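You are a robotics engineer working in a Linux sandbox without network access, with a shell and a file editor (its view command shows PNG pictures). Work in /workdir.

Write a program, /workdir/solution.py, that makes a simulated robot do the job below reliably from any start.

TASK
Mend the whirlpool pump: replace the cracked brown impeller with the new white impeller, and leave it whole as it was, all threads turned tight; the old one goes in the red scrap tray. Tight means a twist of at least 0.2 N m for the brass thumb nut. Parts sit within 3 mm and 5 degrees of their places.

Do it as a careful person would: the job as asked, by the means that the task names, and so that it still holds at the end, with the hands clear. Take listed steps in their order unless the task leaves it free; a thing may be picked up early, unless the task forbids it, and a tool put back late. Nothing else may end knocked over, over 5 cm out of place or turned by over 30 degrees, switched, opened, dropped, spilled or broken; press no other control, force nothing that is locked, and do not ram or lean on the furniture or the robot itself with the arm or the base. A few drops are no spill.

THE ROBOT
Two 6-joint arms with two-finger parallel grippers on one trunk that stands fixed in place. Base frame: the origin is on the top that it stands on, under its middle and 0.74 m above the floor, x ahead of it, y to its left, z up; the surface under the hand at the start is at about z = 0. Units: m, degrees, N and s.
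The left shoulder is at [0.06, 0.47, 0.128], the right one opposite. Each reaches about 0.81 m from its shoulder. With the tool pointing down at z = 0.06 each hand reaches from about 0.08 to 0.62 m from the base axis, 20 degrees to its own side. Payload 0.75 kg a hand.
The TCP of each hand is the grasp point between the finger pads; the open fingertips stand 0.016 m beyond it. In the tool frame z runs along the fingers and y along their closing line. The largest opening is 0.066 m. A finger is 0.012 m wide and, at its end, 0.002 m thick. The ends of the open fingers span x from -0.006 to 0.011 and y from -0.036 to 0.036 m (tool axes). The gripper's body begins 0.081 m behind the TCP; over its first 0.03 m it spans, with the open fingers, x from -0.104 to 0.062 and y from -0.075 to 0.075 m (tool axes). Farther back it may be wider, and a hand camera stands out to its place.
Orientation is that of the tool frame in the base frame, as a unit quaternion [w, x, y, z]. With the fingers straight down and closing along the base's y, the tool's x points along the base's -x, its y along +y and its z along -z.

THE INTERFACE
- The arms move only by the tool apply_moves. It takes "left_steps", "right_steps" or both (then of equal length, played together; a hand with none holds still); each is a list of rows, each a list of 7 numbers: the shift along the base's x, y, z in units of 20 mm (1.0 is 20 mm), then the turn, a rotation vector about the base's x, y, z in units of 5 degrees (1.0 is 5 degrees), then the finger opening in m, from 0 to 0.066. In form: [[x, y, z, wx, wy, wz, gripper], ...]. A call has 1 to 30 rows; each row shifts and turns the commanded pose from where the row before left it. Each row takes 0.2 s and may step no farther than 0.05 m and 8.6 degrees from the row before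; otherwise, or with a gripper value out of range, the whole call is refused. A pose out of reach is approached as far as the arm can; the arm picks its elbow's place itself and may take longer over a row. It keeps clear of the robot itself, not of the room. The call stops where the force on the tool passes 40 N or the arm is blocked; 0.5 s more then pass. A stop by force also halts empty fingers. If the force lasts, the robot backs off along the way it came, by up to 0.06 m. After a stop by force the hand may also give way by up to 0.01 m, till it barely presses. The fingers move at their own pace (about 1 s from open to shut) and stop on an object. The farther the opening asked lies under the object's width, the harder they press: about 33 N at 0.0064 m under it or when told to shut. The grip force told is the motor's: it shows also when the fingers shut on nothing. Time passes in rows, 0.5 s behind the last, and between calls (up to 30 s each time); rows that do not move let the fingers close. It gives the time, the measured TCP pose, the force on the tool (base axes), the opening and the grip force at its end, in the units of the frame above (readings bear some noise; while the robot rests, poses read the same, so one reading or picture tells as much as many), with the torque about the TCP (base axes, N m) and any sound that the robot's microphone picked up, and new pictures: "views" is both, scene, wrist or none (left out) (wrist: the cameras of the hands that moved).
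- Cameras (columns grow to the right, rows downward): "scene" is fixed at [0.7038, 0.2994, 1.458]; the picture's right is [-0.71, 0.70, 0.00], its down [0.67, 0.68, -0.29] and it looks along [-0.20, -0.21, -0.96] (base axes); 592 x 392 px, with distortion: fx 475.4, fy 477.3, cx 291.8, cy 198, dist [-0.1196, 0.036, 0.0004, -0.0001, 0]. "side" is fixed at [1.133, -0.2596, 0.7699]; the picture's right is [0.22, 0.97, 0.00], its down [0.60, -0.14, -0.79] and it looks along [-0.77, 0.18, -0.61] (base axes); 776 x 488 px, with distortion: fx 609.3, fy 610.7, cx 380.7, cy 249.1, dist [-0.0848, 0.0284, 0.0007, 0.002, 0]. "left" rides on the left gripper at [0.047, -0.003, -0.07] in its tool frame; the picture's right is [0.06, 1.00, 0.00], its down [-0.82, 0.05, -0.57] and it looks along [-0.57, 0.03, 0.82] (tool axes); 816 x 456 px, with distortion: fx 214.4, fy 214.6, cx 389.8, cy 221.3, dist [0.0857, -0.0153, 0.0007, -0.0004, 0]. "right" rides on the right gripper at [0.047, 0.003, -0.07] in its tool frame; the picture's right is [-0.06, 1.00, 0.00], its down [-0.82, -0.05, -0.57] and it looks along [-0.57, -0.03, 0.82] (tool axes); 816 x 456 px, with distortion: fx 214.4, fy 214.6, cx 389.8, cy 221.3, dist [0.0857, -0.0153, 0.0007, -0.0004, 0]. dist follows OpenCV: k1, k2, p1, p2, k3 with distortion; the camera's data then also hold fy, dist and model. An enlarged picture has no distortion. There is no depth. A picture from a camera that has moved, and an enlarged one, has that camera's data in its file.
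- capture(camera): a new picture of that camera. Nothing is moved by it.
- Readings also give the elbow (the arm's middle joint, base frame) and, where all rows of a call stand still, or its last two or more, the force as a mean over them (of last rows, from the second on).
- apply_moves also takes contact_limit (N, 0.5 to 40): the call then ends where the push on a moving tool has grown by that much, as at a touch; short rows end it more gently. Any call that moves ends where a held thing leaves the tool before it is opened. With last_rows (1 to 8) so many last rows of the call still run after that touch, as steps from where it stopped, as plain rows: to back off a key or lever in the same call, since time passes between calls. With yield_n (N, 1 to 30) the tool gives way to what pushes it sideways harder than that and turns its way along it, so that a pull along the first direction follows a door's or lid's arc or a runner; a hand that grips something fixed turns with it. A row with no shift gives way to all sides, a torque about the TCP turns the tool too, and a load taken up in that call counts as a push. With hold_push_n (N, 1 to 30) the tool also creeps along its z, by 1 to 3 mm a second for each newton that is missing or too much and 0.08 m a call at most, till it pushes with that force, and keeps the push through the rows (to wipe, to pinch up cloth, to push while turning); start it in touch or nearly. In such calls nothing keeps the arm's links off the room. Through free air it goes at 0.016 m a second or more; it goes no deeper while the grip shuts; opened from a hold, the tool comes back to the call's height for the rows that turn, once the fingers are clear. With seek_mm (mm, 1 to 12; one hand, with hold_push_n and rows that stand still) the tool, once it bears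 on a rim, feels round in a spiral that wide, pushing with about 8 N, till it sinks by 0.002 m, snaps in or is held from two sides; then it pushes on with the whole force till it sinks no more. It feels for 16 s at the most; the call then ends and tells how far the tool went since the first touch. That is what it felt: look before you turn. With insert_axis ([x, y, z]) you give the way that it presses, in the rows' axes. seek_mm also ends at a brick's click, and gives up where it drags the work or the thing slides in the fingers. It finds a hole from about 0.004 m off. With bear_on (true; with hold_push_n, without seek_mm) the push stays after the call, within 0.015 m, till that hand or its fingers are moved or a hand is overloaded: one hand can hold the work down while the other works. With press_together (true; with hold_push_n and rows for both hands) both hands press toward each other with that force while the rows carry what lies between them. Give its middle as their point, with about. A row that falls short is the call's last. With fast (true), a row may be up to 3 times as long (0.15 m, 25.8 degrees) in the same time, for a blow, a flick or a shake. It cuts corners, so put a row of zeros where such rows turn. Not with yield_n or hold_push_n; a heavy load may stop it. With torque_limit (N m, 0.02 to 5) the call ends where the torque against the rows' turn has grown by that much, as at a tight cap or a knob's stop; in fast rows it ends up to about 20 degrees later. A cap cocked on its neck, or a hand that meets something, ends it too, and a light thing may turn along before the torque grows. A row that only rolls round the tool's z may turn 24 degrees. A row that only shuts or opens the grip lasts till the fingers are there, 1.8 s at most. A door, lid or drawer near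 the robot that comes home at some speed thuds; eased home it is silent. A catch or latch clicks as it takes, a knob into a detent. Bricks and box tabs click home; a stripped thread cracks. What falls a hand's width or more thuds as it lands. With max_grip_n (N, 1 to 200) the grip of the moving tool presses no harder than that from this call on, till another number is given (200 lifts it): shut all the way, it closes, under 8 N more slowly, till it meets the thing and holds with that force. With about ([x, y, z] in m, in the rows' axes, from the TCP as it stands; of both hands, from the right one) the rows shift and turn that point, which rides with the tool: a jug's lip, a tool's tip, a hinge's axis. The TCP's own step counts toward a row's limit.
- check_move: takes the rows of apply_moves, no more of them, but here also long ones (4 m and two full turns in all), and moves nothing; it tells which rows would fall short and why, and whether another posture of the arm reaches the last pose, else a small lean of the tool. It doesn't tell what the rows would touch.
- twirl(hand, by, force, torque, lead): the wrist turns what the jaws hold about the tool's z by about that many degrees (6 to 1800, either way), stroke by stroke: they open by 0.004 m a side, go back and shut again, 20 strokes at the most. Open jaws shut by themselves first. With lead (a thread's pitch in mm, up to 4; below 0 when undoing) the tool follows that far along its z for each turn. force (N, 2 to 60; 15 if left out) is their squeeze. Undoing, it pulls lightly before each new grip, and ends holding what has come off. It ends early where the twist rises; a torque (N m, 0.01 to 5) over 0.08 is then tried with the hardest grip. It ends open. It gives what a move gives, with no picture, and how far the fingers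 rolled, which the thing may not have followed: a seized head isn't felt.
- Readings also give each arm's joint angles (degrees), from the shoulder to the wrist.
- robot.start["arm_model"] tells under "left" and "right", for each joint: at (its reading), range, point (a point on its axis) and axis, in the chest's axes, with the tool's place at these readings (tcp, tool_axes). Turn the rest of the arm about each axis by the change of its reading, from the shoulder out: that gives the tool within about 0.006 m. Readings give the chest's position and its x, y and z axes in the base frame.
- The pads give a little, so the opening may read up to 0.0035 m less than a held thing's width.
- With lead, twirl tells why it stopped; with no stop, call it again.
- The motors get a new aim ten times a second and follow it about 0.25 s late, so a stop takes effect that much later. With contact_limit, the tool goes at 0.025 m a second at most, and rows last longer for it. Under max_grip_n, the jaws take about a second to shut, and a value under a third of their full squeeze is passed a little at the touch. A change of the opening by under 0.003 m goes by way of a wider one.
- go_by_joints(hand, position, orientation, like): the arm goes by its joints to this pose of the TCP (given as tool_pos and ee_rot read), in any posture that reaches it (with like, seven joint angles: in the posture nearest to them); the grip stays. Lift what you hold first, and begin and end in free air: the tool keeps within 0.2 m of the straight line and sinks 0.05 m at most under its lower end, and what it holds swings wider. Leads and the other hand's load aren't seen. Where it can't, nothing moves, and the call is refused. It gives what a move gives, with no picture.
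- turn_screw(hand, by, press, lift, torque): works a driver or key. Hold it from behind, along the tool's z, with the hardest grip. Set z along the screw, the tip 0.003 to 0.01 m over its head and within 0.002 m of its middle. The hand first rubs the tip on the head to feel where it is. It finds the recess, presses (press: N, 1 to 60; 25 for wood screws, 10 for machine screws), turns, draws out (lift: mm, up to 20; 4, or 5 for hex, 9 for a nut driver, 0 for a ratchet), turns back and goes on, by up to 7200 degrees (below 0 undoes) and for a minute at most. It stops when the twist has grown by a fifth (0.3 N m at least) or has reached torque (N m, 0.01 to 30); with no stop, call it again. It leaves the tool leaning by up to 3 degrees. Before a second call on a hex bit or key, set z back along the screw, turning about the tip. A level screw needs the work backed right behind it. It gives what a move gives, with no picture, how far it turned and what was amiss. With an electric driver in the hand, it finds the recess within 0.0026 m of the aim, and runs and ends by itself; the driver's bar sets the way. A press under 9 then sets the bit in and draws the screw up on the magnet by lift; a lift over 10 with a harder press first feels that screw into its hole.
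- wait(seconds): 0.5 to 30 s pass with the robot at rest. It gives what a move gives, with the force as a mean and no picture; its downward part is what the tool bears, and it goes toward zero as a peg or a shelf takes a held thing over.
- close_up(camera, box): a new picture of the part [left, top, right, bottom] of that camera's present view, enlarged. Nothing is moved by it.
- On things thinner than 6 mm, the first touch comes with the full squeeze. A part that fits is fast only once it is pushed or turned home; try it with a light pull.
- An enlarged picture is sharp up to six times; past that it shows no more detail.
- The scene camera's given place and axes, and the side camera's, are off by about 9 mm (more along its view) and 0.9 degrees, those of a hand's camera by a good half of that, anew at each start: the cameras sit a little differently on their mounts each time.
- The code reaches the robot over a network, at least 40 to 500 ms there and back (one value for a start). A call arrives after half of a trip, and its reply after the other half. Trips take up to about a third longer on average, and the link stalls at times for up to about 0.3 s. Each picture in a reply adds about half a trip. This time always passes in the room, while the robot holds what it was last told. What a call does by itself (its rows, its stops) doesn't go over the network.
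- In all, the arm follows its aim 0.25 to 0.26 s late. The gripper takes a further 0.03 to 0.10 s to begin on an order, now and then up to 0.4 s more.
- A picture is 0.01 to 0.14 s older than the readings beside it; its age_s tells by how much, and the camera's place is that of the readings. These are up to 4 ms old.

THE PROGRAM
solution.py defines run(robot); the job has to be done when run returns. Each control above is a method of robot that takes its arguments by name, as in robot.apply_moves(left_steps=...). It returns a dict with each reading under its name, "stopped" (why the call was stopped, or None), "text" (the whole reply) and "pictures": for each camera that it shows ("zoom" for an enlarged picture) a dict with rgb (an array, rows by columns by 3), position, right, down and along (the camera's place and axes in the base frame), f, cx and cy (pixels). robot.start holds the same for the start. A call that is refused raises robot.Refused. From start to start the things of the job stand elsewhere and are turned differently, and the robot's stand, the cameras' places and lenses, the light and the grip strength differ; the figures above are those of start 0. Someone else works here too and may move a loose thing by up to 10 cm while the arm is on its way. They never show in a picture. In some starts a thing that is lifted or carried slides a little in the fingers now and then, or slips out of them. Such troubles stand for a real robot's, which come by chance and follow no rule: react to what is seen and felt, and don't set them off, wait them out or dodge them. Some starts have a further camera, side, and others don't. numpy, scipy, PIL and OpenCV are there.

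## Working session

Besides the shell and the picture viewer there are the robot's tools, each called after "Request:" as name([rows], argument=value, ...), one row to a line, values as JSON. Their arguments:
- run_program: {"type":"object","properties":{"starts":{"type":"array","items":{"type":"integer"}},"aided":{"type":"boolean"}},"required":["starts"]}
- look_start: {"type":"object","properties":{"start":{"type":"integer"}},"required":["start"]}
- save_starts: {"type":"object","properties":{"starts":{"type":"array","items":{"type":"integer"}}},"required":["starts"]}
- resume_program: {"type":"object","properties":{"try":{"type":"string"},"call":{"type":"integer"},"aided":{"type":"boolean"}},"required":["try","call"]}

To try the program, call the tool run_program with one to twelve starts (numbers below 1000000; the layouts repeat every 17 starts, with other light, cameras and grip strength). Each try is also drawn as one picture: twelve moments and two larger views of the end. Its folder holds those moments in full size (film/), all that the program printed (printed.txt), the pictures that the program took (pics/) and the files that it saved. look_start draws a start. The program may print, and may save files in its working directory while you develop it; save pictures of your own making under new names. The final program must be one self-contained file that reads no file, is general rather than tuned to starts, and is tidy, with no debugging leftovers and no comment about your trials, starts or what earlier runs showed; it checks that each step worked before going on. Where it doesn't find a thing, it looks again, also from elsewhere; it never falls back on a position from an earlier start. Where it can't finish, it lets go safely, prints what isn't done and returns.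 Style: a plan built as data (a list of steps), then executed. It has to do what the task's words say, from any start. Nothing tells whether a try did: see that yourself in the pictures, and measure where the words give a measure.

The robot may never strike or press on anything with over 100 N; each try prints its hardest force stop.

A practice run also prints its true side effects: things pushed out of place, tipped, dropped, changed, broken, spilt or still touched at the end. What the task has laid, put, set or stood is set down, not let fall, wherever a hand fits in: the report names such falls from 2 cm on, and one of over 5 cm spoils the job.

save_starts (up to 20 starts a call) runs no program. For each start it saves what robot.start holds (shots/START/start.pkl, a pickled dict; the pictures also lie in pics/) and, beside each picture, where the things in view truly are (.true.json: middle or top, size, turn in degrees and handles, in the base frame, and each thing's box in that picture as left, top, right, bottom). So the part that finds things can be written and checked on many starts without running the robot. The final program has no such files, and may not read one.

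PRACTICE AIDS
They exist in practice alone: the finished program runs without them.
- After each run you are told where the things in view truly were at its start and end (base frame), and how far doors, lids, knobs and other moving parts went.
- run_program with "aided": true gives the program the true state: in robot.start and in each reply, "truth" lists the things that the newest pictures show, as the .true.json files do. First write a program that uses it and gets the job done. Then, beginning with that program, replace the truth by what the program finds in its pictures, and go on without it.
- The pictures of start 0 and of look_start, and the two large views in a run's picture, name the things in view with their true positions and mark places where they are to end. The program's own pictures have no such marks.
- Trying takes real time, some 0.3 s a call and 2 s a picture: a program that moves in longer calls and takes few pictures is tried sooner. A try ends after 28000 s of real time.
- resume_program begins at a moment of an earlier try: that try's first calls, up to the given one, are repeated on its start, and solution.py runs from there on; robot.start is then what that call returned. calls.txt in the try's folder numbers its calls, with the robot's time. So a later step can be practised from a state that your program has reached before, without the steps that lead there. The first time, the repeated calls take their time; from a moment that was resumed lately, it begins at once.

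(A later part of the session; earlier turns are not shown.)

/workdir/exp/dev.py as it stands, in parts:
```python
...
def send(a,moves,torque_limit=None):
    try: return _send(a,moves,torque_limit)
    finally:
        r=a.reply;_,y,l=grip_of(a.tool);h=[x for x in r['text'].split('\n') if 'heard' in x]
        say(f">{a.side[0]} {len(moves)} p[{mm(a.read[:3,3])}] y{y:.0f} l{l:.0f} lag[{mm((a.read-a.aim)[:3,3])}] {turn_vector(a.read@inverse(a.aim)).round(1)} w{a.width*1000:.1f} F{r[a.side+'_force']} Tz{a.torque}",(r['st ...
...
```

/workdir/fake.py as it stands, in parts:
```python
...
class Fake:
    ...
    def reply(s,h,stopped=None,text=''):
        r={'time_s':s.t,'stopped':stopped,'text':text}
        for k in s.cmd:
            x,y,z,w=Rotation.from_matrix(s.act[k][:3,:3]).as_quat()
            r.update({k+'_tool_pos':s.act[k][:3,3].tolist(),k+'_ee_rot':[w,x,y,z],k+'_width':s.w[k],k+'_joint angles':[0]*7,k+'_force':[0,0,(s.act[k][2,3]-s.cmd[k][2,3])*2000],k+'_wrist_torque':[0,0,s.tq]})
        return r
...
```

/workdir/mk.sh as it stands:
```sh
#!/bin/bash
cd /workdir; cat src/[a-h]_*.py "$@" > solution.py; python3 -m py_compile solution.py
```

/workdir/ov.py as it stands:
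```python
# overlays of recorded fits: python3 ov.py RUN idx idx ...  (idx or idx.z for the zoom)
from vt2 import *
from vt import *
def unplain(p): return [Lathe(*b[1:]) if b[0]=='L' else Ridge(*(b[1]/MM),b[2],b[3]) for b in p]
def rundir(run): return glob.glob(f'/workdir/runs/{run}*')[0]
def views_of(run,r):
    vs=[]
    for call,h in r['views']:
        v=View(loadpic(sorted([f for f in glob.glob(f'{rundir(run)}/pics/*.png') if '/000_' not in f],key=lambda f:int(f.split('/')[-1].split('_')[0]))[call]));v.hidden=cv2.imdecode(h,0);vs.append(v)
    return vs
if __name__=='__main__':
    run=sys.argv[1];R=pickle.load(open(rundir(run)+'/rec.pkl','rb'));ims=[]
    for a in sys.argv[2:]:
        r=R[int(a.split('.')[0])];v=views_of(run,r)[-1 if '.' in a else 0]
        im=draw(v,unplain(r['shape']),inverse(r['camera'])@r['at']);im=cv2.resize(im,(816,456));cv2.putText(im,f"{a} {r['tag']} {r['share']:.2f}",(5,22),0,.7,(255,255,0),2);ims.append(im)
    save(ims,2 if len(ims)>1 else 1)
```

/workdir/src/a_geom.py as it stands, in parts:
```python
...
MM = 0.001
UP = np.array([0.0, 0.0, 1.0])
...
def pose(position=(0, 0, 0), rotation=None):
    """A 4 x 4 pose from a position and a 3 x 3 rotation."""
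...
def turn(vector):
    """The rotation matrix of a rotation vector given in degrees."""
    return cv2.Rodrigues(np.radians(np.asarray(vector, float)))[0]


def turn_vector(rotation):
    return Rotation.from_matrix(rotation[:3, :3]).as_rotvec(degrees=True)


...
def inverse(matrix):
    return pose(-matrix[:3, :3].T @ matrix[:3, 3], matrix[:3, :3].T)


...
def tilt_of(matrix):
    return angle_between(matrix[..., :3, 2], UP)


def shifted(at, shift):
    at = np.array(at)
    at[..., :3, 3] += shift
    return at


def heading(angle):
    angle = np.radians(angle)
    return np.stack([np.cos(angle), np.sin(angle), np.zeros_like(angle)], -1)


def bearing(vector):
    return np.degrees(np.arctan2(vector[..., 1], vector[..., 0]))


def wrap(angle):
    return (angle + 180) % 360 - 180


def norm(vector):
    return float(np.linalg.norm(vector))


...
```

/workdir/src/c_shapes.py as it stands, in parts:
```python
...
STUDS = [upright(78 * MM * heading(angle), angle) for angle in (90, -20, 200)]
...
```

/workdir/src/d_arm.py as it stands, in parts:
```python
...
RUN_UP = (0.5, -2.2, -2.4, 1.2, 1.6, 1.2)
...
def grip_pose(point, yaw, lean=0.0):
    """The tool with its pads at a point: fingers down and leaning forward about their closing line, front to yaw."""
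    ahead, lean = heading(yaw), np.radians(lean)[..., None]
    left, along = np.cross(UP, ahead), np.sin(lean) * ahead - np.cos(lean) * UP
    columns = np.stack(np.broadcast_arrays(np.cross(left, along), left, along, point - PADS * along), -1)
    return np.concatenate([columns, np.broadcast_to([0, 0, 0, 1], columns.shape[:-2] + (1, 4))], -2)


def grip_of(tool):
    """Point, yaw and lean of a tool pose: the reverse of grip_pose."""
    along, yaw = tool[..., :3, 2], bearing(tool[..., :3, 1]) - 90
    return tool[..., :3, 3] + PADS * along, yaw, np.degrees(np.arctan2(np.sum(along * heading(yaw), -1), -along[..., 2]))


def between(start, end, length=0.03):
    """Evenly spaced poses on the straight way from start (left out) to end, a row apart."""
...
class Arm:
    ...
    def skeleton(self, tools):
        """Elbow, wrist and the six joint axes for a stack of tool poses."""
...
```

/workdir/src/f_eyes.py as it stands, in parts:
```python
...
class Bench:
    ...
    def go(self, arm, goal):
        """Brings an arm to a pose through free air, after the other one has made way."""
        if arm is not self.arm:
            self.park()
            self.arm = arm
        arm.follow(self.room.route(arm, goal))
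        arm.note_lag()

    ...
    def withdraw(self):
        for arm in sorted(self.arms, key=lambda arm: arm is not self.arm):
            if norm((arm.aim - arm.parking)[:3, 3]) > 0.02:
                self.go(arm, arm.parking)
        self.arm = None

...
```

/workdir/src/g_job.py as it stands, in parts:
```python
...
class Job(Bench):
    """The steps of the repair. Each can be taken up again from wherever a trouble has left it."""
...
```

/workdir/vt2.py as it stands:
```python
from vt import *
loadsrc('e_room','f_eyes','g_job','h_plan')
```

```bash
cd /workdir && awk '$1>=400 && $1<=496' runs/018_start0/log.txt | grep -v -e twist | cut -c1-150 | awk '!/>[lr] 1 p/ || /heard|stopped/' | tail -n +14
```

```text
 409 1011.8   >l 5 p[236.2 305.4 53.0] y-44 l0 lag[0.8 1.0 11.2] [-0.7 -1.1 -0. ] w45.0 F[1.0, -1.1, 5.4] Tz-0.09 
 411 1011.8   #205 nut 0.64 [233.4 304.6 -0.3] y-119.8 ax(0.6,0.4)
 412 1015.3   >l 5 p[233.9 305.0 36.3] y-44 l-0 lag[0.9 1.2 10.8] [-0.6 -1.1 -0.2] w45.0 F[2.5, -1.4, 4.9] Tz-0.13 
 414 1015.3   #206 nut 0.69 [233.4 304.8 0.6] y-119.8 ax(-0.2,0.6)
 416 1020.4   >l 5 p[228.7 308.6 76.3] y-44 l-2 lag[-4.3 4.8 2.8] [ 0.9  0.1 -0.2] w26.2 F[0.1, 0.4, -9.1] Tz-0.09 
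 417 1020.4  TRUTH nut 225 304 61 y-169 t2
 417 1020.4  #207 nut 0.87 [228.6 308.8 41.3] y-120.0 ax(0.5,-0.6)
 418 1028.5  >l 24 p[228.5 -1.0 222.3] y-77 l-1 lag[-1.3 0.3 1.9] [-0.1  0.2  0.1] w26.2 F[-7.4, 21.7, -11.4] Tz-0.02 
 419 1028.5  TRUTH nut 224 -4 207 y157 t1 | tray 98 160 15 y150 t0
 419 1028.5  #208 nut 0.84 [228.5 -1.3 187.3] y-152.8 ax(0.1,0.1)
 419 1028.5  #209 pump9 0.80 [300.7 33.4 134.1] y116.9 ax(-0.1,0.2)
 419 1028.5  #210 pump9 0.80 [300.7 33.4 134.1] y116.9 ax(-0.1,0.2)
 419 1028.5  = see_pump [1.6 80.0 53.2] y90.3 ax(-0.2,-0.2)
 419 1028.5  ALIGN first nut [-0.0 78.0 26.0] y90.0 ax(-0.0,-0.0) 0.00045
 420 1032.3   >l 5 p[233.8 -0.7 200.0] y-77 l-1 lag[1.7 1.0 6.8] [-0.4 -0.5  0. ] w26.2 F[1.3, -3.5, 4.7] Tz0.0 
 421 1034.3   >l 5 p[231.3 -1.8 195.0] y-77 l-1 lag[2.2 0.7 6.7] [-0.6 -0.4  0.1] w26.2 F[1.0, -1.2, 3.6] Tz0.06 
 422 1034.3   TRUTH nut 226 -6 180 y157 t1 | tray 516 -248 7 y135 t0
 423 1034.3   #211 nut 0.71 [231.4 -2.1 160.3] y-153.0 ax(0.1,0.4)
 423 1034.3   #212 pump9 0.69 [300.6 34.1 134.5] y116.8 ax(-0.0,0.1)
 423 1034.3   = see_pump [-1.1 78.1 25.7] y90.2 ax(0.2,-0.2)
 424 1037.9   >l 5 p[230.2 -1.6 195.4] y-77 l-2 lag[1.5 0.0 6.9] [-0.5 -0.6  0.3] w26.2 F[-0.3, 1.0, 2.8] Tz-0.01 
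 425 1040.0   >l 5 p[230.7 0.1 195.8] y-77 l-1 lag[1.4 1.0 7.4] [-0.4 -0.5 -0.1] w26.2 F[1.6, -3.4, 3.9] Tz0.01 
 426 1040.0   TRUTH nut 226 -4 181 y157 t1 | nut 152 -155 19 y166 t0
 427 1040.0   #213 nut 0.72 [230.8 -0.0 161.1] y-153.5 ax(0.2,0.1)
 427 1040.0   #214 pump9 0.68 [300.5 34.3 134.5] y116.7 ax(0.0,-0.0)
 427 1040.0   = see_pump [0.7 77.7 26.5] y89.8 ax(0.1,-0.2)
 428 1043.7   >l 5 p[231.7 -0.6 194.9] y-77 l-1 lag[2.5 1.1 7.0] [-0.5 -0.6  0.1] w26.2 F[0.0, 1.0, 2.8] Tz-0.02 
 429 1045.9   >l 5 p[230.5 -0.1 195.8] y-77 l-1 lag[2.3 1.8 7.6] [-0.6 -0.5  0.3] w26.2 F[1.5, -3.6, 5.0] Tz0.0 
 430 1045.9   TRUTH nut 226 -4 180 y157 t1
 431 1045.9   #215 nut 0.72 [230.6 -0.2 161.1] y-153.1 ax(0.1,0.0)
 431 1045.9   #216 pump9 0.73 [300.5 34.4 134.7] y116.9 ax(-0.1,0.0)
 431 1045.9   = see_pump [0.7 78.0 26.4] y90.0 ax(-0.1,-0.1)
 432 1049.7   >l 5 p[230.8 -2.0 194.2] y-77 l-2 lag[2.4 0.5 6.4] [-0.4 -0.2  0.2] w26.2 F[-1.9, 5.1, -0.8] Tz-0.02 
 433 1051.8   >l 5 p[230.7 -0.6 197.1] y-77 l-1 lag[2.4 0.7 8.1] [-0.4 -0.6  0.2] w26.2 F[1.5, -2.8, 4.9] Tz0.05 
 434 1051.8   TRUTH cove 295 32 167 y118 t0 | nut 226 -4 182 y157 t1
 435 1051.8   #217 nut 0.73 [231.1 -0.6 162.4] y-153.1 ax(-0.5,-0.1)
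 435 1051.8   #218 pump9 0.73 [300.4 34.4 134.5] y116.9 ax(-0.0,-0.1)
 435 1051.8   = see_pump [0.2 77.6 28.0] y90.0 ax(0.2,0.4)
 442 1060.7  TRUTH moto 295 32 81 y118 t0 | impe 295 32 155 y-123 t0 | nut 226 -4 166 y157 t0 | nut 327 237 19 y-176 t0
 443 1060.7  #219 nut 0.75 [231.3 -0.4 146.3] y-153.1 ax(-0.3,0.6)
 443 1060.7  #220 pump9 0.64 [300.1 34.1 134.2] y116.8 ax(0.1,0.1)
 443 1060.7  = see_pump [0.1 77.0 11.9] y90.1 ax(0.6,0.2)
 443 1060.7  LET_GO left
 444 1063.7   >l 2 p[231.0 -0.3 179.0] y-77 l-2 lag[2.4 0.7 6.0] [ 0.  -0.3  0.4] w45.1 F[2.4, -6.0, 5.9] Tz0.02 
 445 1065.6   >l 5 p[230.4 -0.8 224.4] y-77 l-2 lag[1.8 0.2 3.4] [ 0.3 -0.1  0.5] w45.1 F[-7.8, 21.7, -10.3] Tz0.05 
 445 1065.6 TIGHTEN first nut
 445 1065.6  SET_ROUND first nut -1
 445 1065.6   = stance (right 0 -89.99 230)
 447 1075.0   >l 19 p[301.1 468.2 339.4] y-0 l16 lag[2.8 -1.8 7.6] [ 0.3 -0.6 -0.1] w45.1 F[7.0, -0.9, 6.3] Tz-0.05 
 449 1085.0   >r 34 p[234.1 0.4 217.3] y-130 l2 lag[3.6 1.4 -10.1] [-2.9  0.2 -0.3] w45.8 F[10.6, 26.2, 9.6] Tz0.01 
 450 1085.0   TRUTH impe 87 168 20 y94 t0 | leaf 378 -398 133 y140 t0
 450 1085.0   #221 pump10 0.65 [292.1 32.4 135.4] y116.4 ax(-0.9,-0.3)
 450 1085.0   #222 pump10 0.64 [292.1 32.4 135.4] y116.4 ax(-0.9,-0.3)
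 450 1085.0   #223 nut 0.78 [223.2 -1.9 147.4] y-153.6 ax(-1.1,-0.1)
 450 1085.0   #224 pump10 0.66 [292.1 32.2 136.5] y116.2 ax(-0.6,-0.7)
 450 1085.0   = see_pump [-0.1 76.7 12.0] y90.2 ax(0.7,0.2)
 451 1089.1   >r 5 p[216.0 -5.7 216.4] y-130 l-2 lag[-1.8 -1.1 5.8] [-1.  -0.2 -0.4] w45.8 F[0.0, 1.9, 6.0] Tz-0.01 
 453 1089.1   #225 pump10 0.51 [290.7 31.2 135.0] y116.6 ax(0.1,0.7)
 453 1089.1   #226 nut 0.67 [221.2 -3.2 148.3] y-153.4 ax(0.0,0.7)
 453 1089.1   #227 pump10 0.57 [290.6 30.5 135.2] y116.2 ax(-0.4,-0.1)
 453 1089.1   = see_pump [0.3 77.0 13.6] y90.4 ax(0.5,-0.7)
 454 1093.1   >r 5 p[220.9 -3.7 179.8] y-129 l-0 lag[-0.9 -0.8 5.9] [-1.  -0.5  0.2] w37.9 F[1.3, 2.5, 4.4] Tz0.01 
 455 1095.5   >r 5 p[219.8 -3.9 179.9] y-130 l0 lag[-1.2 -0.7 6.1] [-1.3 -0.3 -0. ] w37.9 F[1.1, 3.5, 5.5] Tz-0.03 
 457 1095.5   #228 pump10 0.47 [290.6 30.6 134.7] y115.8 ax(0.7,0.5)
 457 1095.5   #229 nut 0.61 [221.5 -2.6 149.1] y-154.2 ax(0.3,1.0)
 457 1095.5   #230 pump10 0.60 [290.5 30.6 134.8] y115.8 ax(0.0,0.2)
 457 1095.5   = see_pump [0.1 76.6 14.1] y90.0 ax(0.6,-0.5)
 458 1103.7  >r 16 p[222.2 -5.3 175.0] y-90 l-1 lag[1.2 -2.1 4.2] [-0.5 -1.   0.3] w23.0 F[-5.2, -14.1, -0.5] Tz0.0 
 460 1109.1  >r 15 p[222.6 -5.0 173.8] y-131 l0 lag[1.6 -1.8 0.0] [-1.7 -0.2 -0.4] w38.2 F[2.3, 5.5, 3.0] Tz0.04 
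 461 1114.7  >r 16 p[222.0 -4.8 172.3] y-90 l-1 lag[1.0 -1.6 1.5] [-0.5 -1.   0.5] w22.9 F[-3.6, -10.2, 0.2] Tz0.01 
 463 1120.0  >r 15 p[222.7 -5.0 174.6] y-131 l1 lag[1.7 -1.8 0.8] [-1.7 -0.1 -0.8] w37.6 F[2.3, 4.8, 2.8] Tz0.01 
 464 1120.0  TRUTH nut 226 -4 164 y-121 t0
 465 1120.0  #231 pump10 0.31 [290.7 30.2 134.3] y116.1 ax(0.1,-0.2)
 465 1120.0  #232 nut 0.52 [221.6 -3.3 146.3] y-153.9 ax(0.7,0.3)
 465 1120.0  #233 pump10 0.44 [290.8 30.5 134.8] y116.3 ax(-0.1,-0.5)
 466 1120.0  TRUTH tray 98 160 15 y150 t0
 466 1120.0  #234 pump10 0.60 [292.8 27.3 130.7] y113.5 ax(0.6,0.7)
 466 1120.0  #235 pump10 0.60 [292.8 27.3 130.6] y113.5 ax(0.7,0.7)
 466 1120.0  #236 nut 0.83 [221.3 -3.5 146.0] y-156.5 ax(0.9,0.9)
 466 1120.0  #237 pump10 0.44 [292.8 27.5 131.1] y113.6 ax(0.5,0.5)
 466 1120.0  !!TROUBLE the pump is not where it was
 466 1120.0 RECOVER
 468 1128.3  >r 5 p[221.8 -6.5 218.4] y-130 l0 lag[0.8 -3.3 -0.4] [-1.7 -0.3  0.1] w52.7 F[-6.6, -18.7, -8.6] Tz-0.03 
 468 1128.3  OVERLOOK
 470 1138.7   >r 34 p[300.8 -470.4 337.1] y0 l14 lag[2.7 -0.4 5.3] [1.3 0.5 0.5] w52.7 F[7.3, -0.1, 8.9] Tz0.04 
 471 1144.6   >l 18 p[233.6 137.2 326.6] y-62 l10 lag[-0.6 -0.9 4.7] [ 0.1 -0.1 -0.2] w45.1 F[-5.9, 10.0, -10.2] Tz-0.03 
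 472 1144.6   pattern dark 4 0.80 [297.2 42.5 135.0] y0.0 ax(0.0,0.0)
 472 1144.6   #238 pump2 0.81 [298.4 35.2 134.8] y0.3 ax(0.2,-1.0)
 474 1144.6   #239 pump8 0.54 [298.9 34.4 134.1] y117.3 ax(0.3,-0.2)
 474 1144.6   #240 pump10 0.71 [298.7 34.7 133.8] y117.5 ax(-0.2,-0.5)
 474 1144.6 TIGHTEN first nut
 474 1144.6  SET_ROUND first nut -1
 474 1144.6   = stance (right 0 -89.88 230.1)
 475 1155.0   >l 12 p[302.6 469.6 338.5] y0 l16 lag[4.3 -0.4 6.7] [ 0.2 -0.6  0.2] w45.1 F[7.4, -0.1, 7.6] Tz-0.1 
 477 1165.2   >r 34 p[230.3 -2.2 217.3] y-130 l2 lag[1.4 0.7 -10.1] [-2.8  0.4 -0.3] w45.7 F[9.1, 25.9, 8.5] Tz0.04 
 478 1165.2   #241 pump10 0.58 [291.7 29.3 130.0] y115.1 ax(1.0,1.1)
 478 1165.2   #242 pump10 0.58 [292.0 29.2 130.4] y115.0 ax(0.8,1.1)
 478 1165.2   #243 nut 0.83 [221.1 -3.7 145.7] y-155.0 ax(1.3,1.4)
 478 1165.2   #244 pump10 0.55 [290.2 30.6 132.1] y116.3 ax(0.5,0.9)
 478 1165.2   = see_pump [-0.3 77.4 12.5] y88.7 ax(0.1,-0.9)
 479 1170.0   >r 5 p[218.3 -5.0 214.2] y-130 l-2 lag[-1.3 -1.7 6.0] [-1.1 -0.2 -0.2] w45.7 F[0.4, 2.9, 6.0] Tz-0.01 
 481 1170.0   #245 pump10 0.51 [290.6 31.7 131.1] y116.2 ax(0.8,0.4)
 481 1170.0   #246 nut 0.69 [221.8 -2.6 146.9] y-153.8 ax(0.1,0.7)
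 481 1170.0   #247 pump10 0.51 [290.8 32.0 133.7] y116.4 ax(0.1,0.2)
 481 1170.0   = see_pump [-0.4 77.2 13.0] y89.8 ax(0.4,-0.1)
 482 1174.0   >r 5 p[220.9 -2.3 178.6] y-130 l-0 lag[-1.4 -1.7 5.6] [-0.8 -0.5 -0.2] w37.8 F[0.7, 3.5, 5.3] Tz0.01 
 484 1174.0   #248 pump10 0.46 [291.7 30.3 131.3] y115.1 ax(0.6,0.4)
 484 1174.0   #249 nut 0.69 [221.8 -2.2 146.6] y-154.9 ax(-0.3,-0.4)
 484 1174.0   #250 pump10 0.45 [290.6 31.4 133.8] y116.1 ax(0.2,0.1)
 485 1174.0   #251 pump10 0.63 [292.8 29.6 132.9] y113.9 ax(-0.2,-0.9)
 485 1174.0   #252 pump10 0.63 [292.8 29.6 132.9] y113.9 ax(-0.2,-0.9)
 485 1174.0   #253 nut 0.80 [221.6 -2.2 146.5] y-156.1 ax(-0.3,-0.4)
 485 1174.0   #254 pump10 0.54 [292.4 30.0 133.6] y114.2 ax(-0.6,-1.1)
 485 1174.0   = see_pump [-0.1 77.5 14.2] y89.6 ax(0.5,-0.6)
 485 1174.0   = see_pump [-0.1 77.5 14.2] y89.6 ax(0.5,-0.6)
 486 1183.8  >r 16 p[221.7 -3.0 175.1] y-89 l0 lag[-0.6 -2.4 5.1] [-0.3 -0.7  0.6] w25.2 F[-3.9, -10.5, 0.2] Tz0.04 
 488 1189.4  >r 15 p[223.9 -2.9 173.1] y-130 l2 lag[1.6 -2.3 0.1] [-1.7 -0.4 -0.3] w38.1 F[2.6, 6.8, 3.5] Tz-0.06 
 489 1194.3  >r 16 p[221.8 -2.0 171.5] y-89 l0 lag[-0.5 -1.4 1.5] [-0.4 -0.4  0.6] w23.7 F[-4.7, -12.6, -0.2] Tz0.04 
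 491 1199.8  >r 15 p[223.5 -3.0 173.4] y-130 l2 lag[1.2 -2.4 0.4] [-1.9 -0.2 -0.4] w37.3 F[2.7, 3.9, 2.7] Tz0.0 
 492 1199.8  TRUTH nut 226 -4 162 y-44 t0
 493 1199.8  #255 pump10 0.29 [291.8 28.1 131.2] y114.2 ax(-0.1,0.5)
 493 1199.8  #256 nut 0.65 [221.6 -3.4 144.1] y-155.8 ax(0.3,0.5)
 493 1199.8  #257 pump10 0.38 [291.5 28.8 132.5] y115.0 ax(0.1,0.2)
 494 1199.8  TRUTH tray 516 -248 7 y135 t0
 494 1199.8  #258 pump10 0.57 [293.5 26.4 129.0] y112.7 ax(0.4,0.7)
 494 1199.8  #259 pump10 0.57 [293.4 26.3 129.0] y112.7 ax(0.4,0.7)
 494 1199.8  #260 nut 0.76 [221.7 -3.4 144.1] y-157.3 ax(0.2,0.5)
 494 1199.8  #261 pump10 0.40 [293.3 26.5 129.1] y112.8 ax(0.3,0.7)
 494 1199.8  !!TROUBLE the pump is not where it was
 494 1199.8 RECOVER
 496 1207.6  >r 5 p[222.7 -4.3 218.3] y-130 l2 lag[0.4 -3.7 0.3] [-1.8 -0.3 -0. ] w52.5 F[-6.6, -19.5, -9.1] Tz-0.01 
 496 1207.6  OVERLOOK
```

```bash
cd /workdir && export OMP_NUM_THREADS=1; python3 ov.py 018_start0 221 228 231 231.z 234 215
```

```text
(no output)
```

View /workdir/pics/a.png

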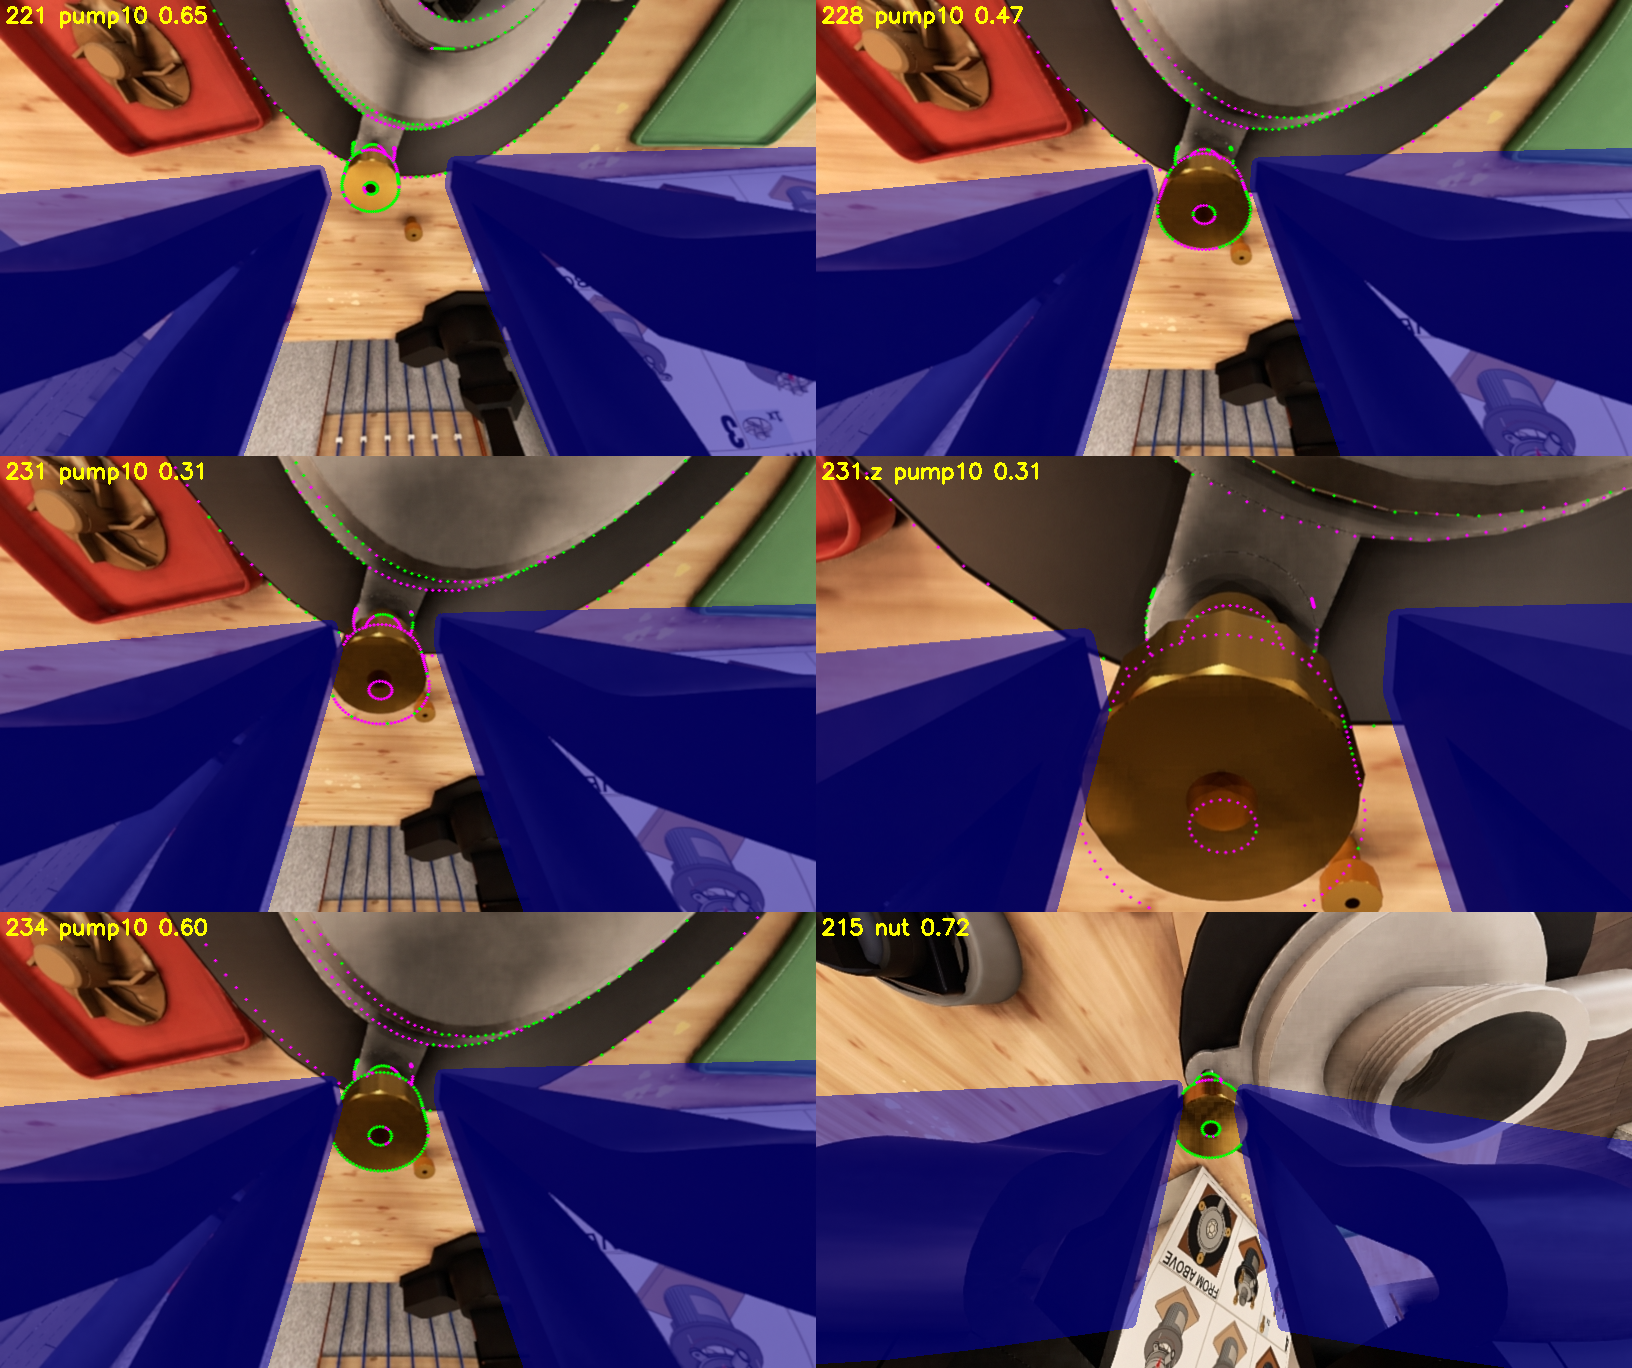

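```bash
cd /workdir && cat > t18.py <<'E'
from ov import *
rows=[]
for run in sys.argv[1:]:
    R=pickle.load(open(rundir(run)+'/rec.pkl','rb'))
    for i in range(1,len(R)-1):
        a,b=R[i],R[i+1]
        if a['tag']=='nut' and b['tag'].startswith('pump') and a['n']==b['n'] and R[i-1]['tag'].startswith('pump') and R[i-1]['n']==a['n'] and a['share']>.5:
            rel=inverse(b['at'])@a['at'];st=min(STUDS,key=lambda s:norm((s-rel)[:2,3]));tool=inverse(b['at'])@a['tool'];p,yaw,lean=grip_of(tool)
            e=(rel-st)[:3,3]/MM;ang=abs(wrap(yaw-bearing(st[:3,3])))
            rows.append((ang,p[2]/MM,e@heading(yaw),e@heading(yaw+90),e[2],b['share'],a['share'],tilt_of(rel)))
rows=np.array(rows)
for lo,hi in((0,25),(25,50),(50,75),(75,105),(105,135),(135,160),(160,181)):
    for z0,z1 in((0,50),(50,70),(70,200)):
        m=rows[(rows[:,0]>=lo)&(rows[:,0]<hi)&(rows[:,1]>=z0)&(rows[:,1]<z1)]
        if len(m): print(f"ang {lo}-{hi} z{z0} n{len(m)} ahead {m[:,2].mean():.2f}±{m[:,2].std():.2f} left {m[:,3].mean():.2f}±{m[:,3].std():.2f} pump {m[:,5].min():.2f}/{m[:,5].mean():.2f} nut {m[:,6].min():.2f} tilt {m[:,7].mean():.1f}")
E
python3 t18.py 018_start0 018_start14 018_start5 018_start6; awk '$1>=140 && $1<=240' runs/018_start0/log.txt | grep -v -e twist -e ' #[0-9]* '| cut -c1-130 | head -60
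```

```text
ang 0-25 z0 n10 ahead -0.58±0.82 left -0.04±0.38 pump 0.31/0.48 nut 0.52 tilt 1.1
ang 0-25 z50 n1 ahead 1.80±0.00 left -0.78±0.00 pump 0.56/0.56 nut 0.70 tilt 0.8
ang 0-25 z70 n13 ahead -0.99±1.11 left -0.17±0.47 pump 0.47/0.58 nut 0.65 tilt 0.5
ang 25-50 z0 n26 ahead 0.09±0.30 left -0.09±0.34 pump 0.40/0.64 nut 0.66 tilt 0.6
ang 25-50 z50 n4 ahead -0.07±0.22 left -0.08±0.16 pump 0.66/0.71 nut 0.67 tilt 0.5
ang 25-50 z70 n7 ahead 0.28±0.50 left 0.10±1.13 pump 0.48/0.73 nut 0.66 tilt 0.5
ang 50-75 z0 n20 ahead 1.15±1.82 left 0.07±0.45 pump 0.22/0.56 nut 0.64 tilt 0.7
ang 50-75 z50 n4 ahead 0.31±0.81 left 0.19±0.26 pump 0.67/0.68 nut 0.65 tilt 0.6
ang 50-75 z70 n4 ahead 0.45±0.58 left 0.17±0.27 pump 0.73/0.79 nut 0.80 tilt 0.6
ang 75-105 z0 n14 ahead -0.26±0.34 left -0.07±0.17 pump 0.57/0.64 nut 0.69 tilt 0.6
ang 75-105 z50 n5 ahead -0.19±0.30 left 0.08±0.10 pump 0.65/0.70 nut 0.69 tilt 0.6
ang 75-105 z70 n7 ahead 0.29±0.50 left 0.05±0.13 pump 0.68/0.76 nut 0.71 tilt 0.5
ang 135-160 z0 n5 ahead 0.15±0.16 left -0.11±0.06 pump 0.80/0.84 nut 0.70 tilt 0.7
ang 135-160 z50 n2 ahead -0.06±0.07 left -0.01±0.08 pump 0.83/0.83 nut 0.68 tilt 0.8
ang 135-160 z70 n6 ahead -0.07±0.48 left 0.11±0.30 pump 0.84/0.87 nut 0.69 tilt 0.5
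ang 160-181 z0 n5 ahead 0.32±0.14 left 0.49±0.52 pump 0.64/0.69 nut 0.66 tilt 0.9
ang 160-181 z50 n1 ahead -0.07±0.00 left 0.04±0.00 pump 0.73/0.73 nut 0.72 tilt 0.2
ang 160-181 z70 n1 ahead -0.34±0.00 left 0.49±0.00 pump 0.71/0.71 nut 0.83 tilt 0.6
 140  365.4  >l 1 p[330.9 239.8 50.1] y-35 l-2 lag[-0.1 0.5 9.5] [-0.7  0.3  0.2] w24.8 F[1.7, -2.2, 3.8] Tz0.01 
 141  366.6  >l 1 p[331.1 239.8 47.3] y-35 l-2 lag[0.1 0.5 9.7] [-0.7  0.5  0.3] w24.8 F[1.9, -0.9, 3.5] Tz0.0 
 142  367.8  >l 1 p[331.2 239.7 43.7] y-35 l-2 lag[0.2 0.4 9.1] [-0.7  0.5  0.3] w24.8 F[1.5, -1.1, 4.2] Tz0.0 
 143  369.0  >l 1 p[330.8 240.0 40.8] y-35 l-2 lag[-0.2 0.7 9.2] [-0.7  0.5  0.3] w24.8 F[1.5, -0.9, 4.0] Tz-0.05 
 144  370.2  >l 1 p[330.7 239.9 38.9] y-35 l-2 lag[-0.3 0.6 10.3] [-0.7  0.5  0.3] w24.8 F[1.5, -0.2, 9.9] Tz-0.01 
 144  370.2  LET_GO left
 145  371.9   >l 2 p[330.9 239.7 38.4] y-35 l-2 lag[-0.2 0.8 8.9] [-0.7  0.3  0.2] w44.9 F[0.0, 0.2, 4.1] Tz0.01 
 146  373.9   >l 5 p[327.4 243.0 73.9] y-35 l-4 lag[-3.7 4.1 -3.6] [0.4 1.6 0.1] w44.9 F[0.3, -0.2, -7.3] Tz-0.02 
 147  373.9  TRUTH nut 236 296 19 y-170 t0 | nut 327 237 19 y-176 t0
 148  373.9 UNSCREW third nut
 148  373.9  SET_ROUND third nut 1
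 148  373.9   = stance (right 20 -7.968 117)
 149  382.0   >l 15 p[299.5 468.7 333.3] y-0 l14 lag[1.2 -1.3 1.5] [-0.7  1.1 -0.4] w44.9 F[2.0, -0.9, -6.5] Tz-0.04 
 150  390.3   >r 30 p[-18.1 -249.8 125.1] y-251 l0 lag[-1.2 -2.0 8.1] [ 0.   0.8 -0.4] w45.0 F[0.7, 0.9, 5.3] Tz-0.01 
 151  390.3   TRUTH impe 295 34 155 y119 t0 | leaf 378 -398 133 y140 t0
 152  390.3   = calibrate 0.8152
 153  400.7   >r 26 p[349.3 -14.2 225.3] y-7 l20 lag[-3.5 0.3 -1.9] [-0.2  0.3  0.6] w45.0 F[-10.3, -20.8, -10.2] Tz0.09 
 154  400.7   TRUTH tray 516 -248 7 y135 t0 | tray 98 160 15 y150 t0
 154  400.7   = see_pump [-73.5 -27.1 5.2] y-160.0 ax(0.4,0.6)
 155  405.7   >r 5 p[349.5 -17.0 204.1] y-8 l20 lag[-2.7 -0.2 3.7] [ 0.6 -0.1  0.4] w45.0 F[1.0, 4.0, 4.8] Tz-0.08 
 156  405.7   TRUTH nut 353 -17 160 y119 t0
 157  405.7   = see_pump [-73.3 -26.5 6.5] y-160.0 ax(0.4,0.4)
 158  409.9   >r 5 p[348.5 -16.5 179.3] y-8 l20 lag[-2.4 -0.3 4.1] [ 0.5 -0.   0.2] w38.1 F[1.3, 3.2, 4.8] Tz-0.1 
 160  409.9   = see_pump [-73.0 -26.4 6.6] y-160.0 ax(0.1,-0.3)
 161  416.6  >r 17 p[352.3 -17.7 182.2] y-243 l20 lag[-1.8 0.9 7.4] [0.5 0.8 0.4] w26.0 F[-7.5, -7.6, -0.2] Tz-0.11 
 162  421.2  >r 17 p[348.8 -19.6 173.1] y-8 l20 lag[-1.8 -3.4 -1.7] [-0.2  0.1  0.5] w38.1 F[-8.9, -16.9, -6.0] Tz0.07 
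 163  426.0  >r 17 p[352.2 -18.1 178.0] y-243 l20 lag[-1.9 0.5 3.2] [-0.   0.7  0.7] w25.1 F[-9.0, -8.3, 0.8] Tz-0.11 
 164  430.6  >r 17 p[349.0 -20.1 172.7] y-7 l20 lag[-1.6 -3.9 -2.1] [-0.2  0.4  0.8] w38.2 F[-7.3, -17.5, -6.2] Tz0.06 
 165  435.1  >r 17 p[352.5 -19.2 177.2] y-243 l20 lag[-1.6 -0.6 2.4] [-0.1  0.8  0. ] w25.3 F[-9.5, -9.7, 0.5] Tz-0.12 
 166  440.0  >r 17 p[349.4 -20.1 173.4] y-8 l20 lag[-1.2 -3.9 -1.4] [-0.1  0.3  0.4] w38.6 F[-7.3, -13.5, -3.7] Tz0.01 
 167  444.6  >r 17 p[351.8 -18.2 177.8] y-243 l20 lag[-2.3 0.4 3.0] [-0.1  0.7  0.4] w26.0 F[-8.4, -8.9, -0.1] Tz-0.11 
 168  449.3  >r 17 p[348.9 -20.1 173.6] y-8 l20 lag[-1.7 -3.9 -1.2] [0.1 0.2 0.6] w37.9 F[-8.5, -17.8, -6.2] Tz0.06 
 169  449.3  TRUTH moto 295 33 81 y118 t0 | cove 296 34 167 y118 t0 | nut 353 -19 161 y-85 t0 | impe 295 33 155 y118 t0
 170  449.3  = see_pump [-73.6 -26.7 7.6] y-160.1 ax(0.5,0.9)
 171  453.6  >r 5 p[347.1 -17.2 178.8] y-8 l20 lag[-2.6 0.2 3.8] [ 0.7 -0.2  0.1] w37.9 F[1.1, 2.3, 5.5] Tz-0.06 
 172  458.4  >r 17 p[352.8 -19.7 181.4] y-243 l20 lag[-0.6 0.6 6.2] [ 0.4  0.7 -0.3] w25.0 F[-7.3, -7.1, 0.7] Tz-0.12 
 173  463.4  >r 17 p[348.1 -21.4 173.8] y-8 l20 lag[-1.8 -3.6 -1.4] [0.1 0.1 0.5] w38.4 F[-8.1, -18.4, -5.5] Tz0.06 
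 174  468.0  >r 17 p[353.1 -20.2 177.9] y-243 l20 lag[-0.3 0.1 2.7] [-0.   0.8  0.1] w25.9 F[-8.1, -6.6, -0.1] Tz-0.13 
 175  472.8  >r 17 p[348.5 -21.4 173.7] y-8 l20 lag[-1.4 -3.6 -1.5] [-0.   0.3  0.5] w38.0 F[-7.9, -17.8, -5.4] Tz0.08 
 176  477.4  >r 17 p[352.2 -19.3 177.6] y-243 l20 lag[-1.2 1.0 2.4] [0.1 0.8 0.5] w24.5 F[-8.2, -7.2, -0.5] Tz-0.15 
 177  482.0  >r 17 p[348.0 -21.3 173.9] y-8 l20 lag[-1.9 -3.5 -1.3] [0.1 0.3 0.5] w38.4 F[-7.8, -18.1, -6.1] Tz0.07 
 178  486.5  >r 17 p[353.3 -21.2 178.1] y-243 l20 lag[-0.1 -0.9 2.9] [-0.2  0.9  0.1] w25.2 F[-8.6, -8.3, 0.4] Tz-0.09 
 179  491.2  >r 17 p[347.7 -21.0 174.1] y-7 l20 lag[-2.2 -3.2 -1.1] [-0.2  0.2  0.7] w38.0 F[-9.2, -16.8, -6.4] Tz0.05 
 180  491.2  TRUTH impe 561 -96 16 y-178 t0 | nut 353 -19 163 y77 t0
 181  491.2  = see_pump [-73.9 -26.7 8.9] y-159.9 ax(0.6,1.1)
 182  495.5  >r 5 p[347.8 -18.9 178.4] y-8 l20 lag[-2.5 -0.8 3.2] [ 0.7 -0.2  0.4] w38.0 F[1.2, 3.0, 5.0] Tz-0.11 
 183  497.7  >r 5 p[347.6 -17.3 177.8] y-8 l20 lag[-2.6 -0.1 2.0] [ 0.3 -0.   0.4] w38.0 F[-2.7, -5.6, 0.1] Tz0.07 
 184  502.6  >r 17 p[352.3 -19.4 180.7] y-243 l20 lag[-1.4 0.9 3.8] [0.1 0.6 0.4] w25.4 F[-10.5, -10.7, 0.0] Tz-0.13 
 185  507.3  >r 17 p[348.6 -21.2 175.4] y-8 l20 lag[-1.6 -3.3 -1.5] [-0.1  0.2  0.4] w38.0 F[-8.1, -18.4, -5.6] Tz0.12 
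 186  512.0  >r 17 p[352.7 -20.4 180.2] y-243 l20 lag[-1.0 -0.1 3.3] [-0.1  0.9  0.5] w25.1 F[-8.6, -9.1, -0.4] Tz-0.11 
 187  516.7  >r 17 p[348.0 -21.2 175.1] y-8 l20 lag[-2.2 -3.3 -1.8] [-0.3  0.1  0.7] w37.8 F[-8.6, -17.6, -5.2] Tz0.09 
 188  521.4  >r 17 p[353.1 -20.4 179.5] y-243 l20 lag[-0.6 -0.1 2.6] [0.1 0.9 0. ] w25.8 F[-9.8, -9.2, 0.3] Tz-0.13 
 189  526.1  >r 17 p[348.7 -21.1 175.6] y-8 l20 lag[-1.5 -3.2 -1.3] [-0.1  0.2  0.4] w37.8 F[-8.5, -17.3, -5.8] Tz0.05 
 190  531.0  >r 17 p[351.6 -18.6 180.5] y-243 l20 lag[-2.1 1.7 3.6] [0.1 0.8 0.4] w25.0 F[-8.4, -7.4, -0.4] Tz-0.11 
 191  535.6  >r 17 p[347.9 -20.9 175.2] y-8 l20 lag[-2.3 -3.0 -1.7] [-0.2  0.   0.8] w38.0 F[-8.7, -17.1, -6.3] Tz0.06 
 192  535.6  TRUTH cove 296 33 167 y118 t0 | nut 353 -20 164 y-132 t0
 193  535.6  = see_pump [-74.0 -26.6 10.4] y-160.6 ax(0.9,1.7)
 194  539.8  >r 5 p[347.9 -18.3 180.3] y-8 l20 lag[-2.6 -0.6 3.6] [ 0.8 -0.1  0.2] w38.0 F[-1.1, -0.5, 4.2] Tz-0.02 
 195  544.4  >r 17 p[352.6 -19.6 181.9] y-243 l20 lag[-1.4 -0.0 6.8] [0.2 1.  0.3] w26.1 F[-9.8, -9.1, 0.9] Tz-0.11 
 196  549.2  >r 17 p[349.0 -20.2 174.2] y-8 l20 lag[-1.5 -3.1 -0.9] [-0.2  0.   0.5] w38.3 F[-8.4, -18.1, -5.5] Tz0.11 
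```

```bash
cd /workdir && cat > exp/settle.py <<'E'

def run(robot):
    job=Job(robot);rng=np.random.default_rng(0);job.withdraw()
    for arm,spots in((job.arms[0],[([.3,.03,.29],-60.,0.),([.42,.1,.27],-20.,25.)]),(job.arms[1],[([.15,-.12,.29],40.,0.)])):
      for p,yaw,lean in spots:
        T=grip_pose(np.array(p),yaw,lean);job.go(arm,T);out=[]
        for name,ru,hold,step,down in(('now',RUN_UP,2,.012,0),('slow',RUN_UP,1,.004,0),('waist',(1.0,-2.2,-2.4,1.8,1.6,1.2),1,.004,0),('down',RUN_UP,1,.008,.009),('ease',RUN_UP,1,0,0)):
            L=[];t=arm.reply['time_s']
            for k in range(8):
                aim=shifted(T,rng.uniform(-.002,.002,3));top=shifted(aim,UP*down)
                elbow,wrist,axes=arm.skeleton(top)
                def back(f):
                    b=np.eye(4)
                    for point,axis,angle in zip((arm.shoulder,arm.shoulder,elbow,wrist,wrist,wrist),axes,ru): b=b@pose(point,turn(axis*angle*f))@pose(-point)
                    return b@top
                mv=[back(1)]*hold+(between(back(1),top,step) if step else [back(f) for f in(.6,.33,.16,.06,0)])+(between(top,aim,.003) if down else [])
                arm.send(mv);L.append(np.r_[(arm.read-arm.aim)[:3,3]*1000,turn_vector(arm.read@inverse(arm.aim))])
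            L=np.array(L);out.append(f"{name} {L.std(0)[:3].round(2)} r{norm(L.std(0)[3:]):.2f} {(arm.reply['time_s']-t)/8:.1f}s")
        print(arm.side,' | '.join(out))
E
./mk.sh exp/settle.py
```

```text
(no output)
```

Request:
run_program(starts=[0,14,5], aided=true)

```text
start 0: the program ran to its end; ended at 368 s after 127 calls; force stops 0; side effects: none; picture: runs/019_start0/film.png
truly, at the start (base frame, m): pump motor middle [0.295, 0.034, 0.081], turned 119.0 degrees; pump cover middle [0.295, 0.034, 0.167], turned 119.0 degrees; new white impeller middle [0.561, -0.096, 0.016], turned -178.0 degrees; brass thumb nut middle [0.227, -0.004, 0.16], turned 119.0 degrees; brass thumb nut middle [0.354, -0.017, 0.16], turned 119.0 degrees; brass thumb nut middle [0.283, 0.111, 0.16], turned 119.0 degrees; cracked brown impeller middle [0.295, 0.034, 0.155], turned 119.0 degrees; red scrap tray middle [0.098, 0.16, 0.015], turned 150.0 degrees; pump leaflet middle [0.378, -0.398, 0.133], turned 140.0 degrees; green spares tray middle [0.516, -0.248, 0.007], turned 135.0 degrees
truly, at the end (base frame, m): pump motor middle [0.295, 0.034, 0.081], turned 119.0 degrees; pump cover middle [0.295, 0.034, 0.167], turned 119.0 degrees; new white impeller middle [0.561, -0.096, 0.016], turned -178.0 degrees; brass thumb nut middle [0.227, -0.004, 0.16], turned 119.0 degrees; brass thumb nut middle [0.354, -0.017, 0.16], turned 119.0 degrees; brass thumb nut middle [0.283, 0.111, 0.16], turned 119.0 degrees; cracked brown impeller middle [0.295, 0.034, 0.155], turned 119.0 degrees; scrap top [0.098, 0.16, 0.004], turned 150.0 degrees; red scrap tray middle [0.098, 0.16, 0.015], turned 150.0 degrees; pump leaflet middle [0.378, -0.398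, 0.133], turned 140.0 degrees
left now [0.42 0.54 0.97] r0.26 2.2s | slow [0.33 0.35 1.  ] r0.29 3.2s | waist [0.4  0.3  1.01] r0.31 3.2s | down [0.6  0.41 0.8 ] r0.26 3.2s | ease [0.49 0.28 1.64] r0.39 2.4s
left now [0.53 0.41 0.52] r0.16 2.2s | slow [0.43 0.75 1.34] r0.23 3.2s | waist [0.88 0.39 1.05] r0.19 3.4s | down [0.47 0.24 1.28] r0.22 3.2s | ease [0.3  0.42 0.8 ] r0.16 2.4s
right now [0.27 0.41 0.46] r0.16 2.0s | slow [0.49 0.58 0.43] r0.16 2.7s | waist [0.55 0.43 0.51] r0.19 2.9s | down [0.45 0.18 0.75] r0.14 3.0s | ease [0.28 0.48 0.35] r0.23 2.2s

start 14: the program ran to its end; ended at 350 s after 127 calls; force stops 0; side effects: none; picture: runs/019_start14/film.png
truly, at the start (base frame, m): pump motor middle [0.174, -0.099, 0.081], turned 126.0 degrees; pump cover middle [0.174, -0.099, 0.167], turned 126.0 degrees; new white impeller middle [0.561, -0.07, 0.016], turned 133.0 degrees; brass thumb nut middle [0.111, -0.145, 0.16], turned 126.0 degrees; brass thumb nut middle [0.238, -0.143, 0.16], turned 126.0 degrees; brass thumb nut middle [0.152, -0.024, 0.16], turned 126.0 degrees; cracked brown impeller middle [0.174, -0.099, 0.155], turned 126.0 degrees; scrap top [0.383, 0.039, 0.004], turned 138.0 degrees; pump leaflet middle [0.395, -0.424, 0.133], turned 140.0 degrees; red scrap tray middle [0.383, 0.039, 0.015], turned 138.0 degrees; green spares tray middle [0.511, -0.254, 0.007], turned 134.0 degrees
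truly, at the end (base frame, m): pump motor middle [0.174, -0.099, 0.081], turned 126.0 degrees; pump cover middle [0.174, -0.099, 0.167], turned 126.0 degrees; new white impeller middle [0.561, -0.07, 0.016], turned 133.0 degrees; brass thumb nut middle [0.111, -0.145, 0.16], turned 126.0 degrees; brass thumb nut middle [0.238, -0.143, 0.16], turned 126.0 degrees; brass thumb nut middle [0.152, -0.024, 0.16], turned 126.0 degrees; cracked brown impeller middle [0.174, -0.099, 0.155], turned 126.0 degrees; scrap top [0.383, 0.039, 0.004], turned 138.0 degrees; red scrap tray middle [0.383, 0.039, 0.015], turned 138.0 degrees; pump leaflet middle [0.395, -0.424, 0.133], turned 140.0 degrees
left now [0.88 1.31 0.76] r0.32 2.1s | slow [0.8  0.91 1.58] r0.30 3.1s | waist [0.44 0.35 1.44] r0.34 3.1s | down [0.57 0.64 1.12] r0.31 3.1s | ease [0.46 0.65 1.21] r0.29 2.2s
left now [0.85 0.73 1.01] r0.17 2.1s | slow [0.46 1.16 0.5 ] r0.25 3.1s | waist [0.82 0.7  1.19] r0.29 3.3s | down [0.56 0.38 1.37] r0.29 3.1s | ease [0.54 0.48 0.87] r0.24 2.3s
right now [0.39 1.05 0.67] r0.19 1.9s | slow [0.48 0.78 0.36] r0.21 2.5s | waist [0.55 0.52 1.09] r0.21 2.8s | down [0.55 0.6  1.28] r0.25 2.9s | ease [0.55 0.51 0.52] r0.15 2.1s

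start 5: the program ran to its end; ended at 344 s after 127 calls; force stops 0; side effects: none; picture: runs/019_start5/film.png
truly, at the start (base frame, m): pump motor middle [0.379, 0.065, 0.081], turned 125.0 degrees; pump cover middle [0.38, 0.065, 0.167], turned 125.0 degrees; new white impeller middle [0.515, -0.139, 0.02], turned -85.0 degrees; brass thumb nut middle [0.315, 0.021, 0.16], turned 125.0 degrees; brass thumb nut middle [0.443, 0.02, 0.16], turned 125.0 degrees; brass thumb nut middle [0.36, 0.141, 0.16], turned 125.0 degrees; cracked brown impeller middle [0.379, 0.065, 0.155], turned 125.0 degrees; scrap top [0.049, 0.231, 0.004], turned 141.0 degrees; pump leaflet middle [0.403, -0.331, 0.133], turned 136.0 degrees; green spares tray middle [0.516, -0.177, 0.007], turned 135.0 degrees; red scrap tray middle [0.049, 0.231, 0.015], turned 141.0 degrees
truly, at the end (base frame, m): pump motor middle [0.379, 0.065, 0.081], turned 125.0 degrees; pump cover middle [0.38, 0.065, 0.167], turned 125.0 degrees; new white impeller middle [0.515, -0.139, 0.02], turned -85.0 degrees; brass thumb nut middle [0.315, 0.021, 0.16], turned 125.0 degrees; brass thumb nut middle [0.443, 0.02, 0.16], turned 125.0 degrees; brass thumb nut middle [0.36, 0.141, 0.16], turned 125.0 degrees; cracked brown impeller middle [0.379, 0.065, 0.155], turned 125.0 degrees; scrap top [0.049, 0.231, 0.004], turned 141.0 degrees; pump leaflet middle [0.403, -0.331, 0.133], turned 136.0 degrees
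left now [0.48 0.3  1.19] r0.19 2.0s | slow [0.41 0.54 1.01] r0.30 3.0s | waist [0.53 0.6  1.35] r0.26 3.0s | down [0.37 0.43 0.98] r0.29 3.0s | ease [0.35 0.36 1.21] r0.24 2.2s
left now [0.65 0.65 0.89] r0.22 2.1s | slow [0.62 0.99 0.82] r0.28 3.0s | waist [0.95 0.47 1.04] r0.17 3.2s | down [0.41 0.57 1.11] r0.21 3.0s | ease [0.41 0.44 0.44] r0.15 2.2s
right now [0.59 0.66 0.79] r0.24 1.9s | slow [0.33 0.84 0.37] r0.26 2.5s | waist [0.76 0.52 0.47] r0.22 2.7s | down [0.36 0.44 0.87] r0.19 2.8s | ease [0.35 0.18 0.73] r0.19 2.0s
```

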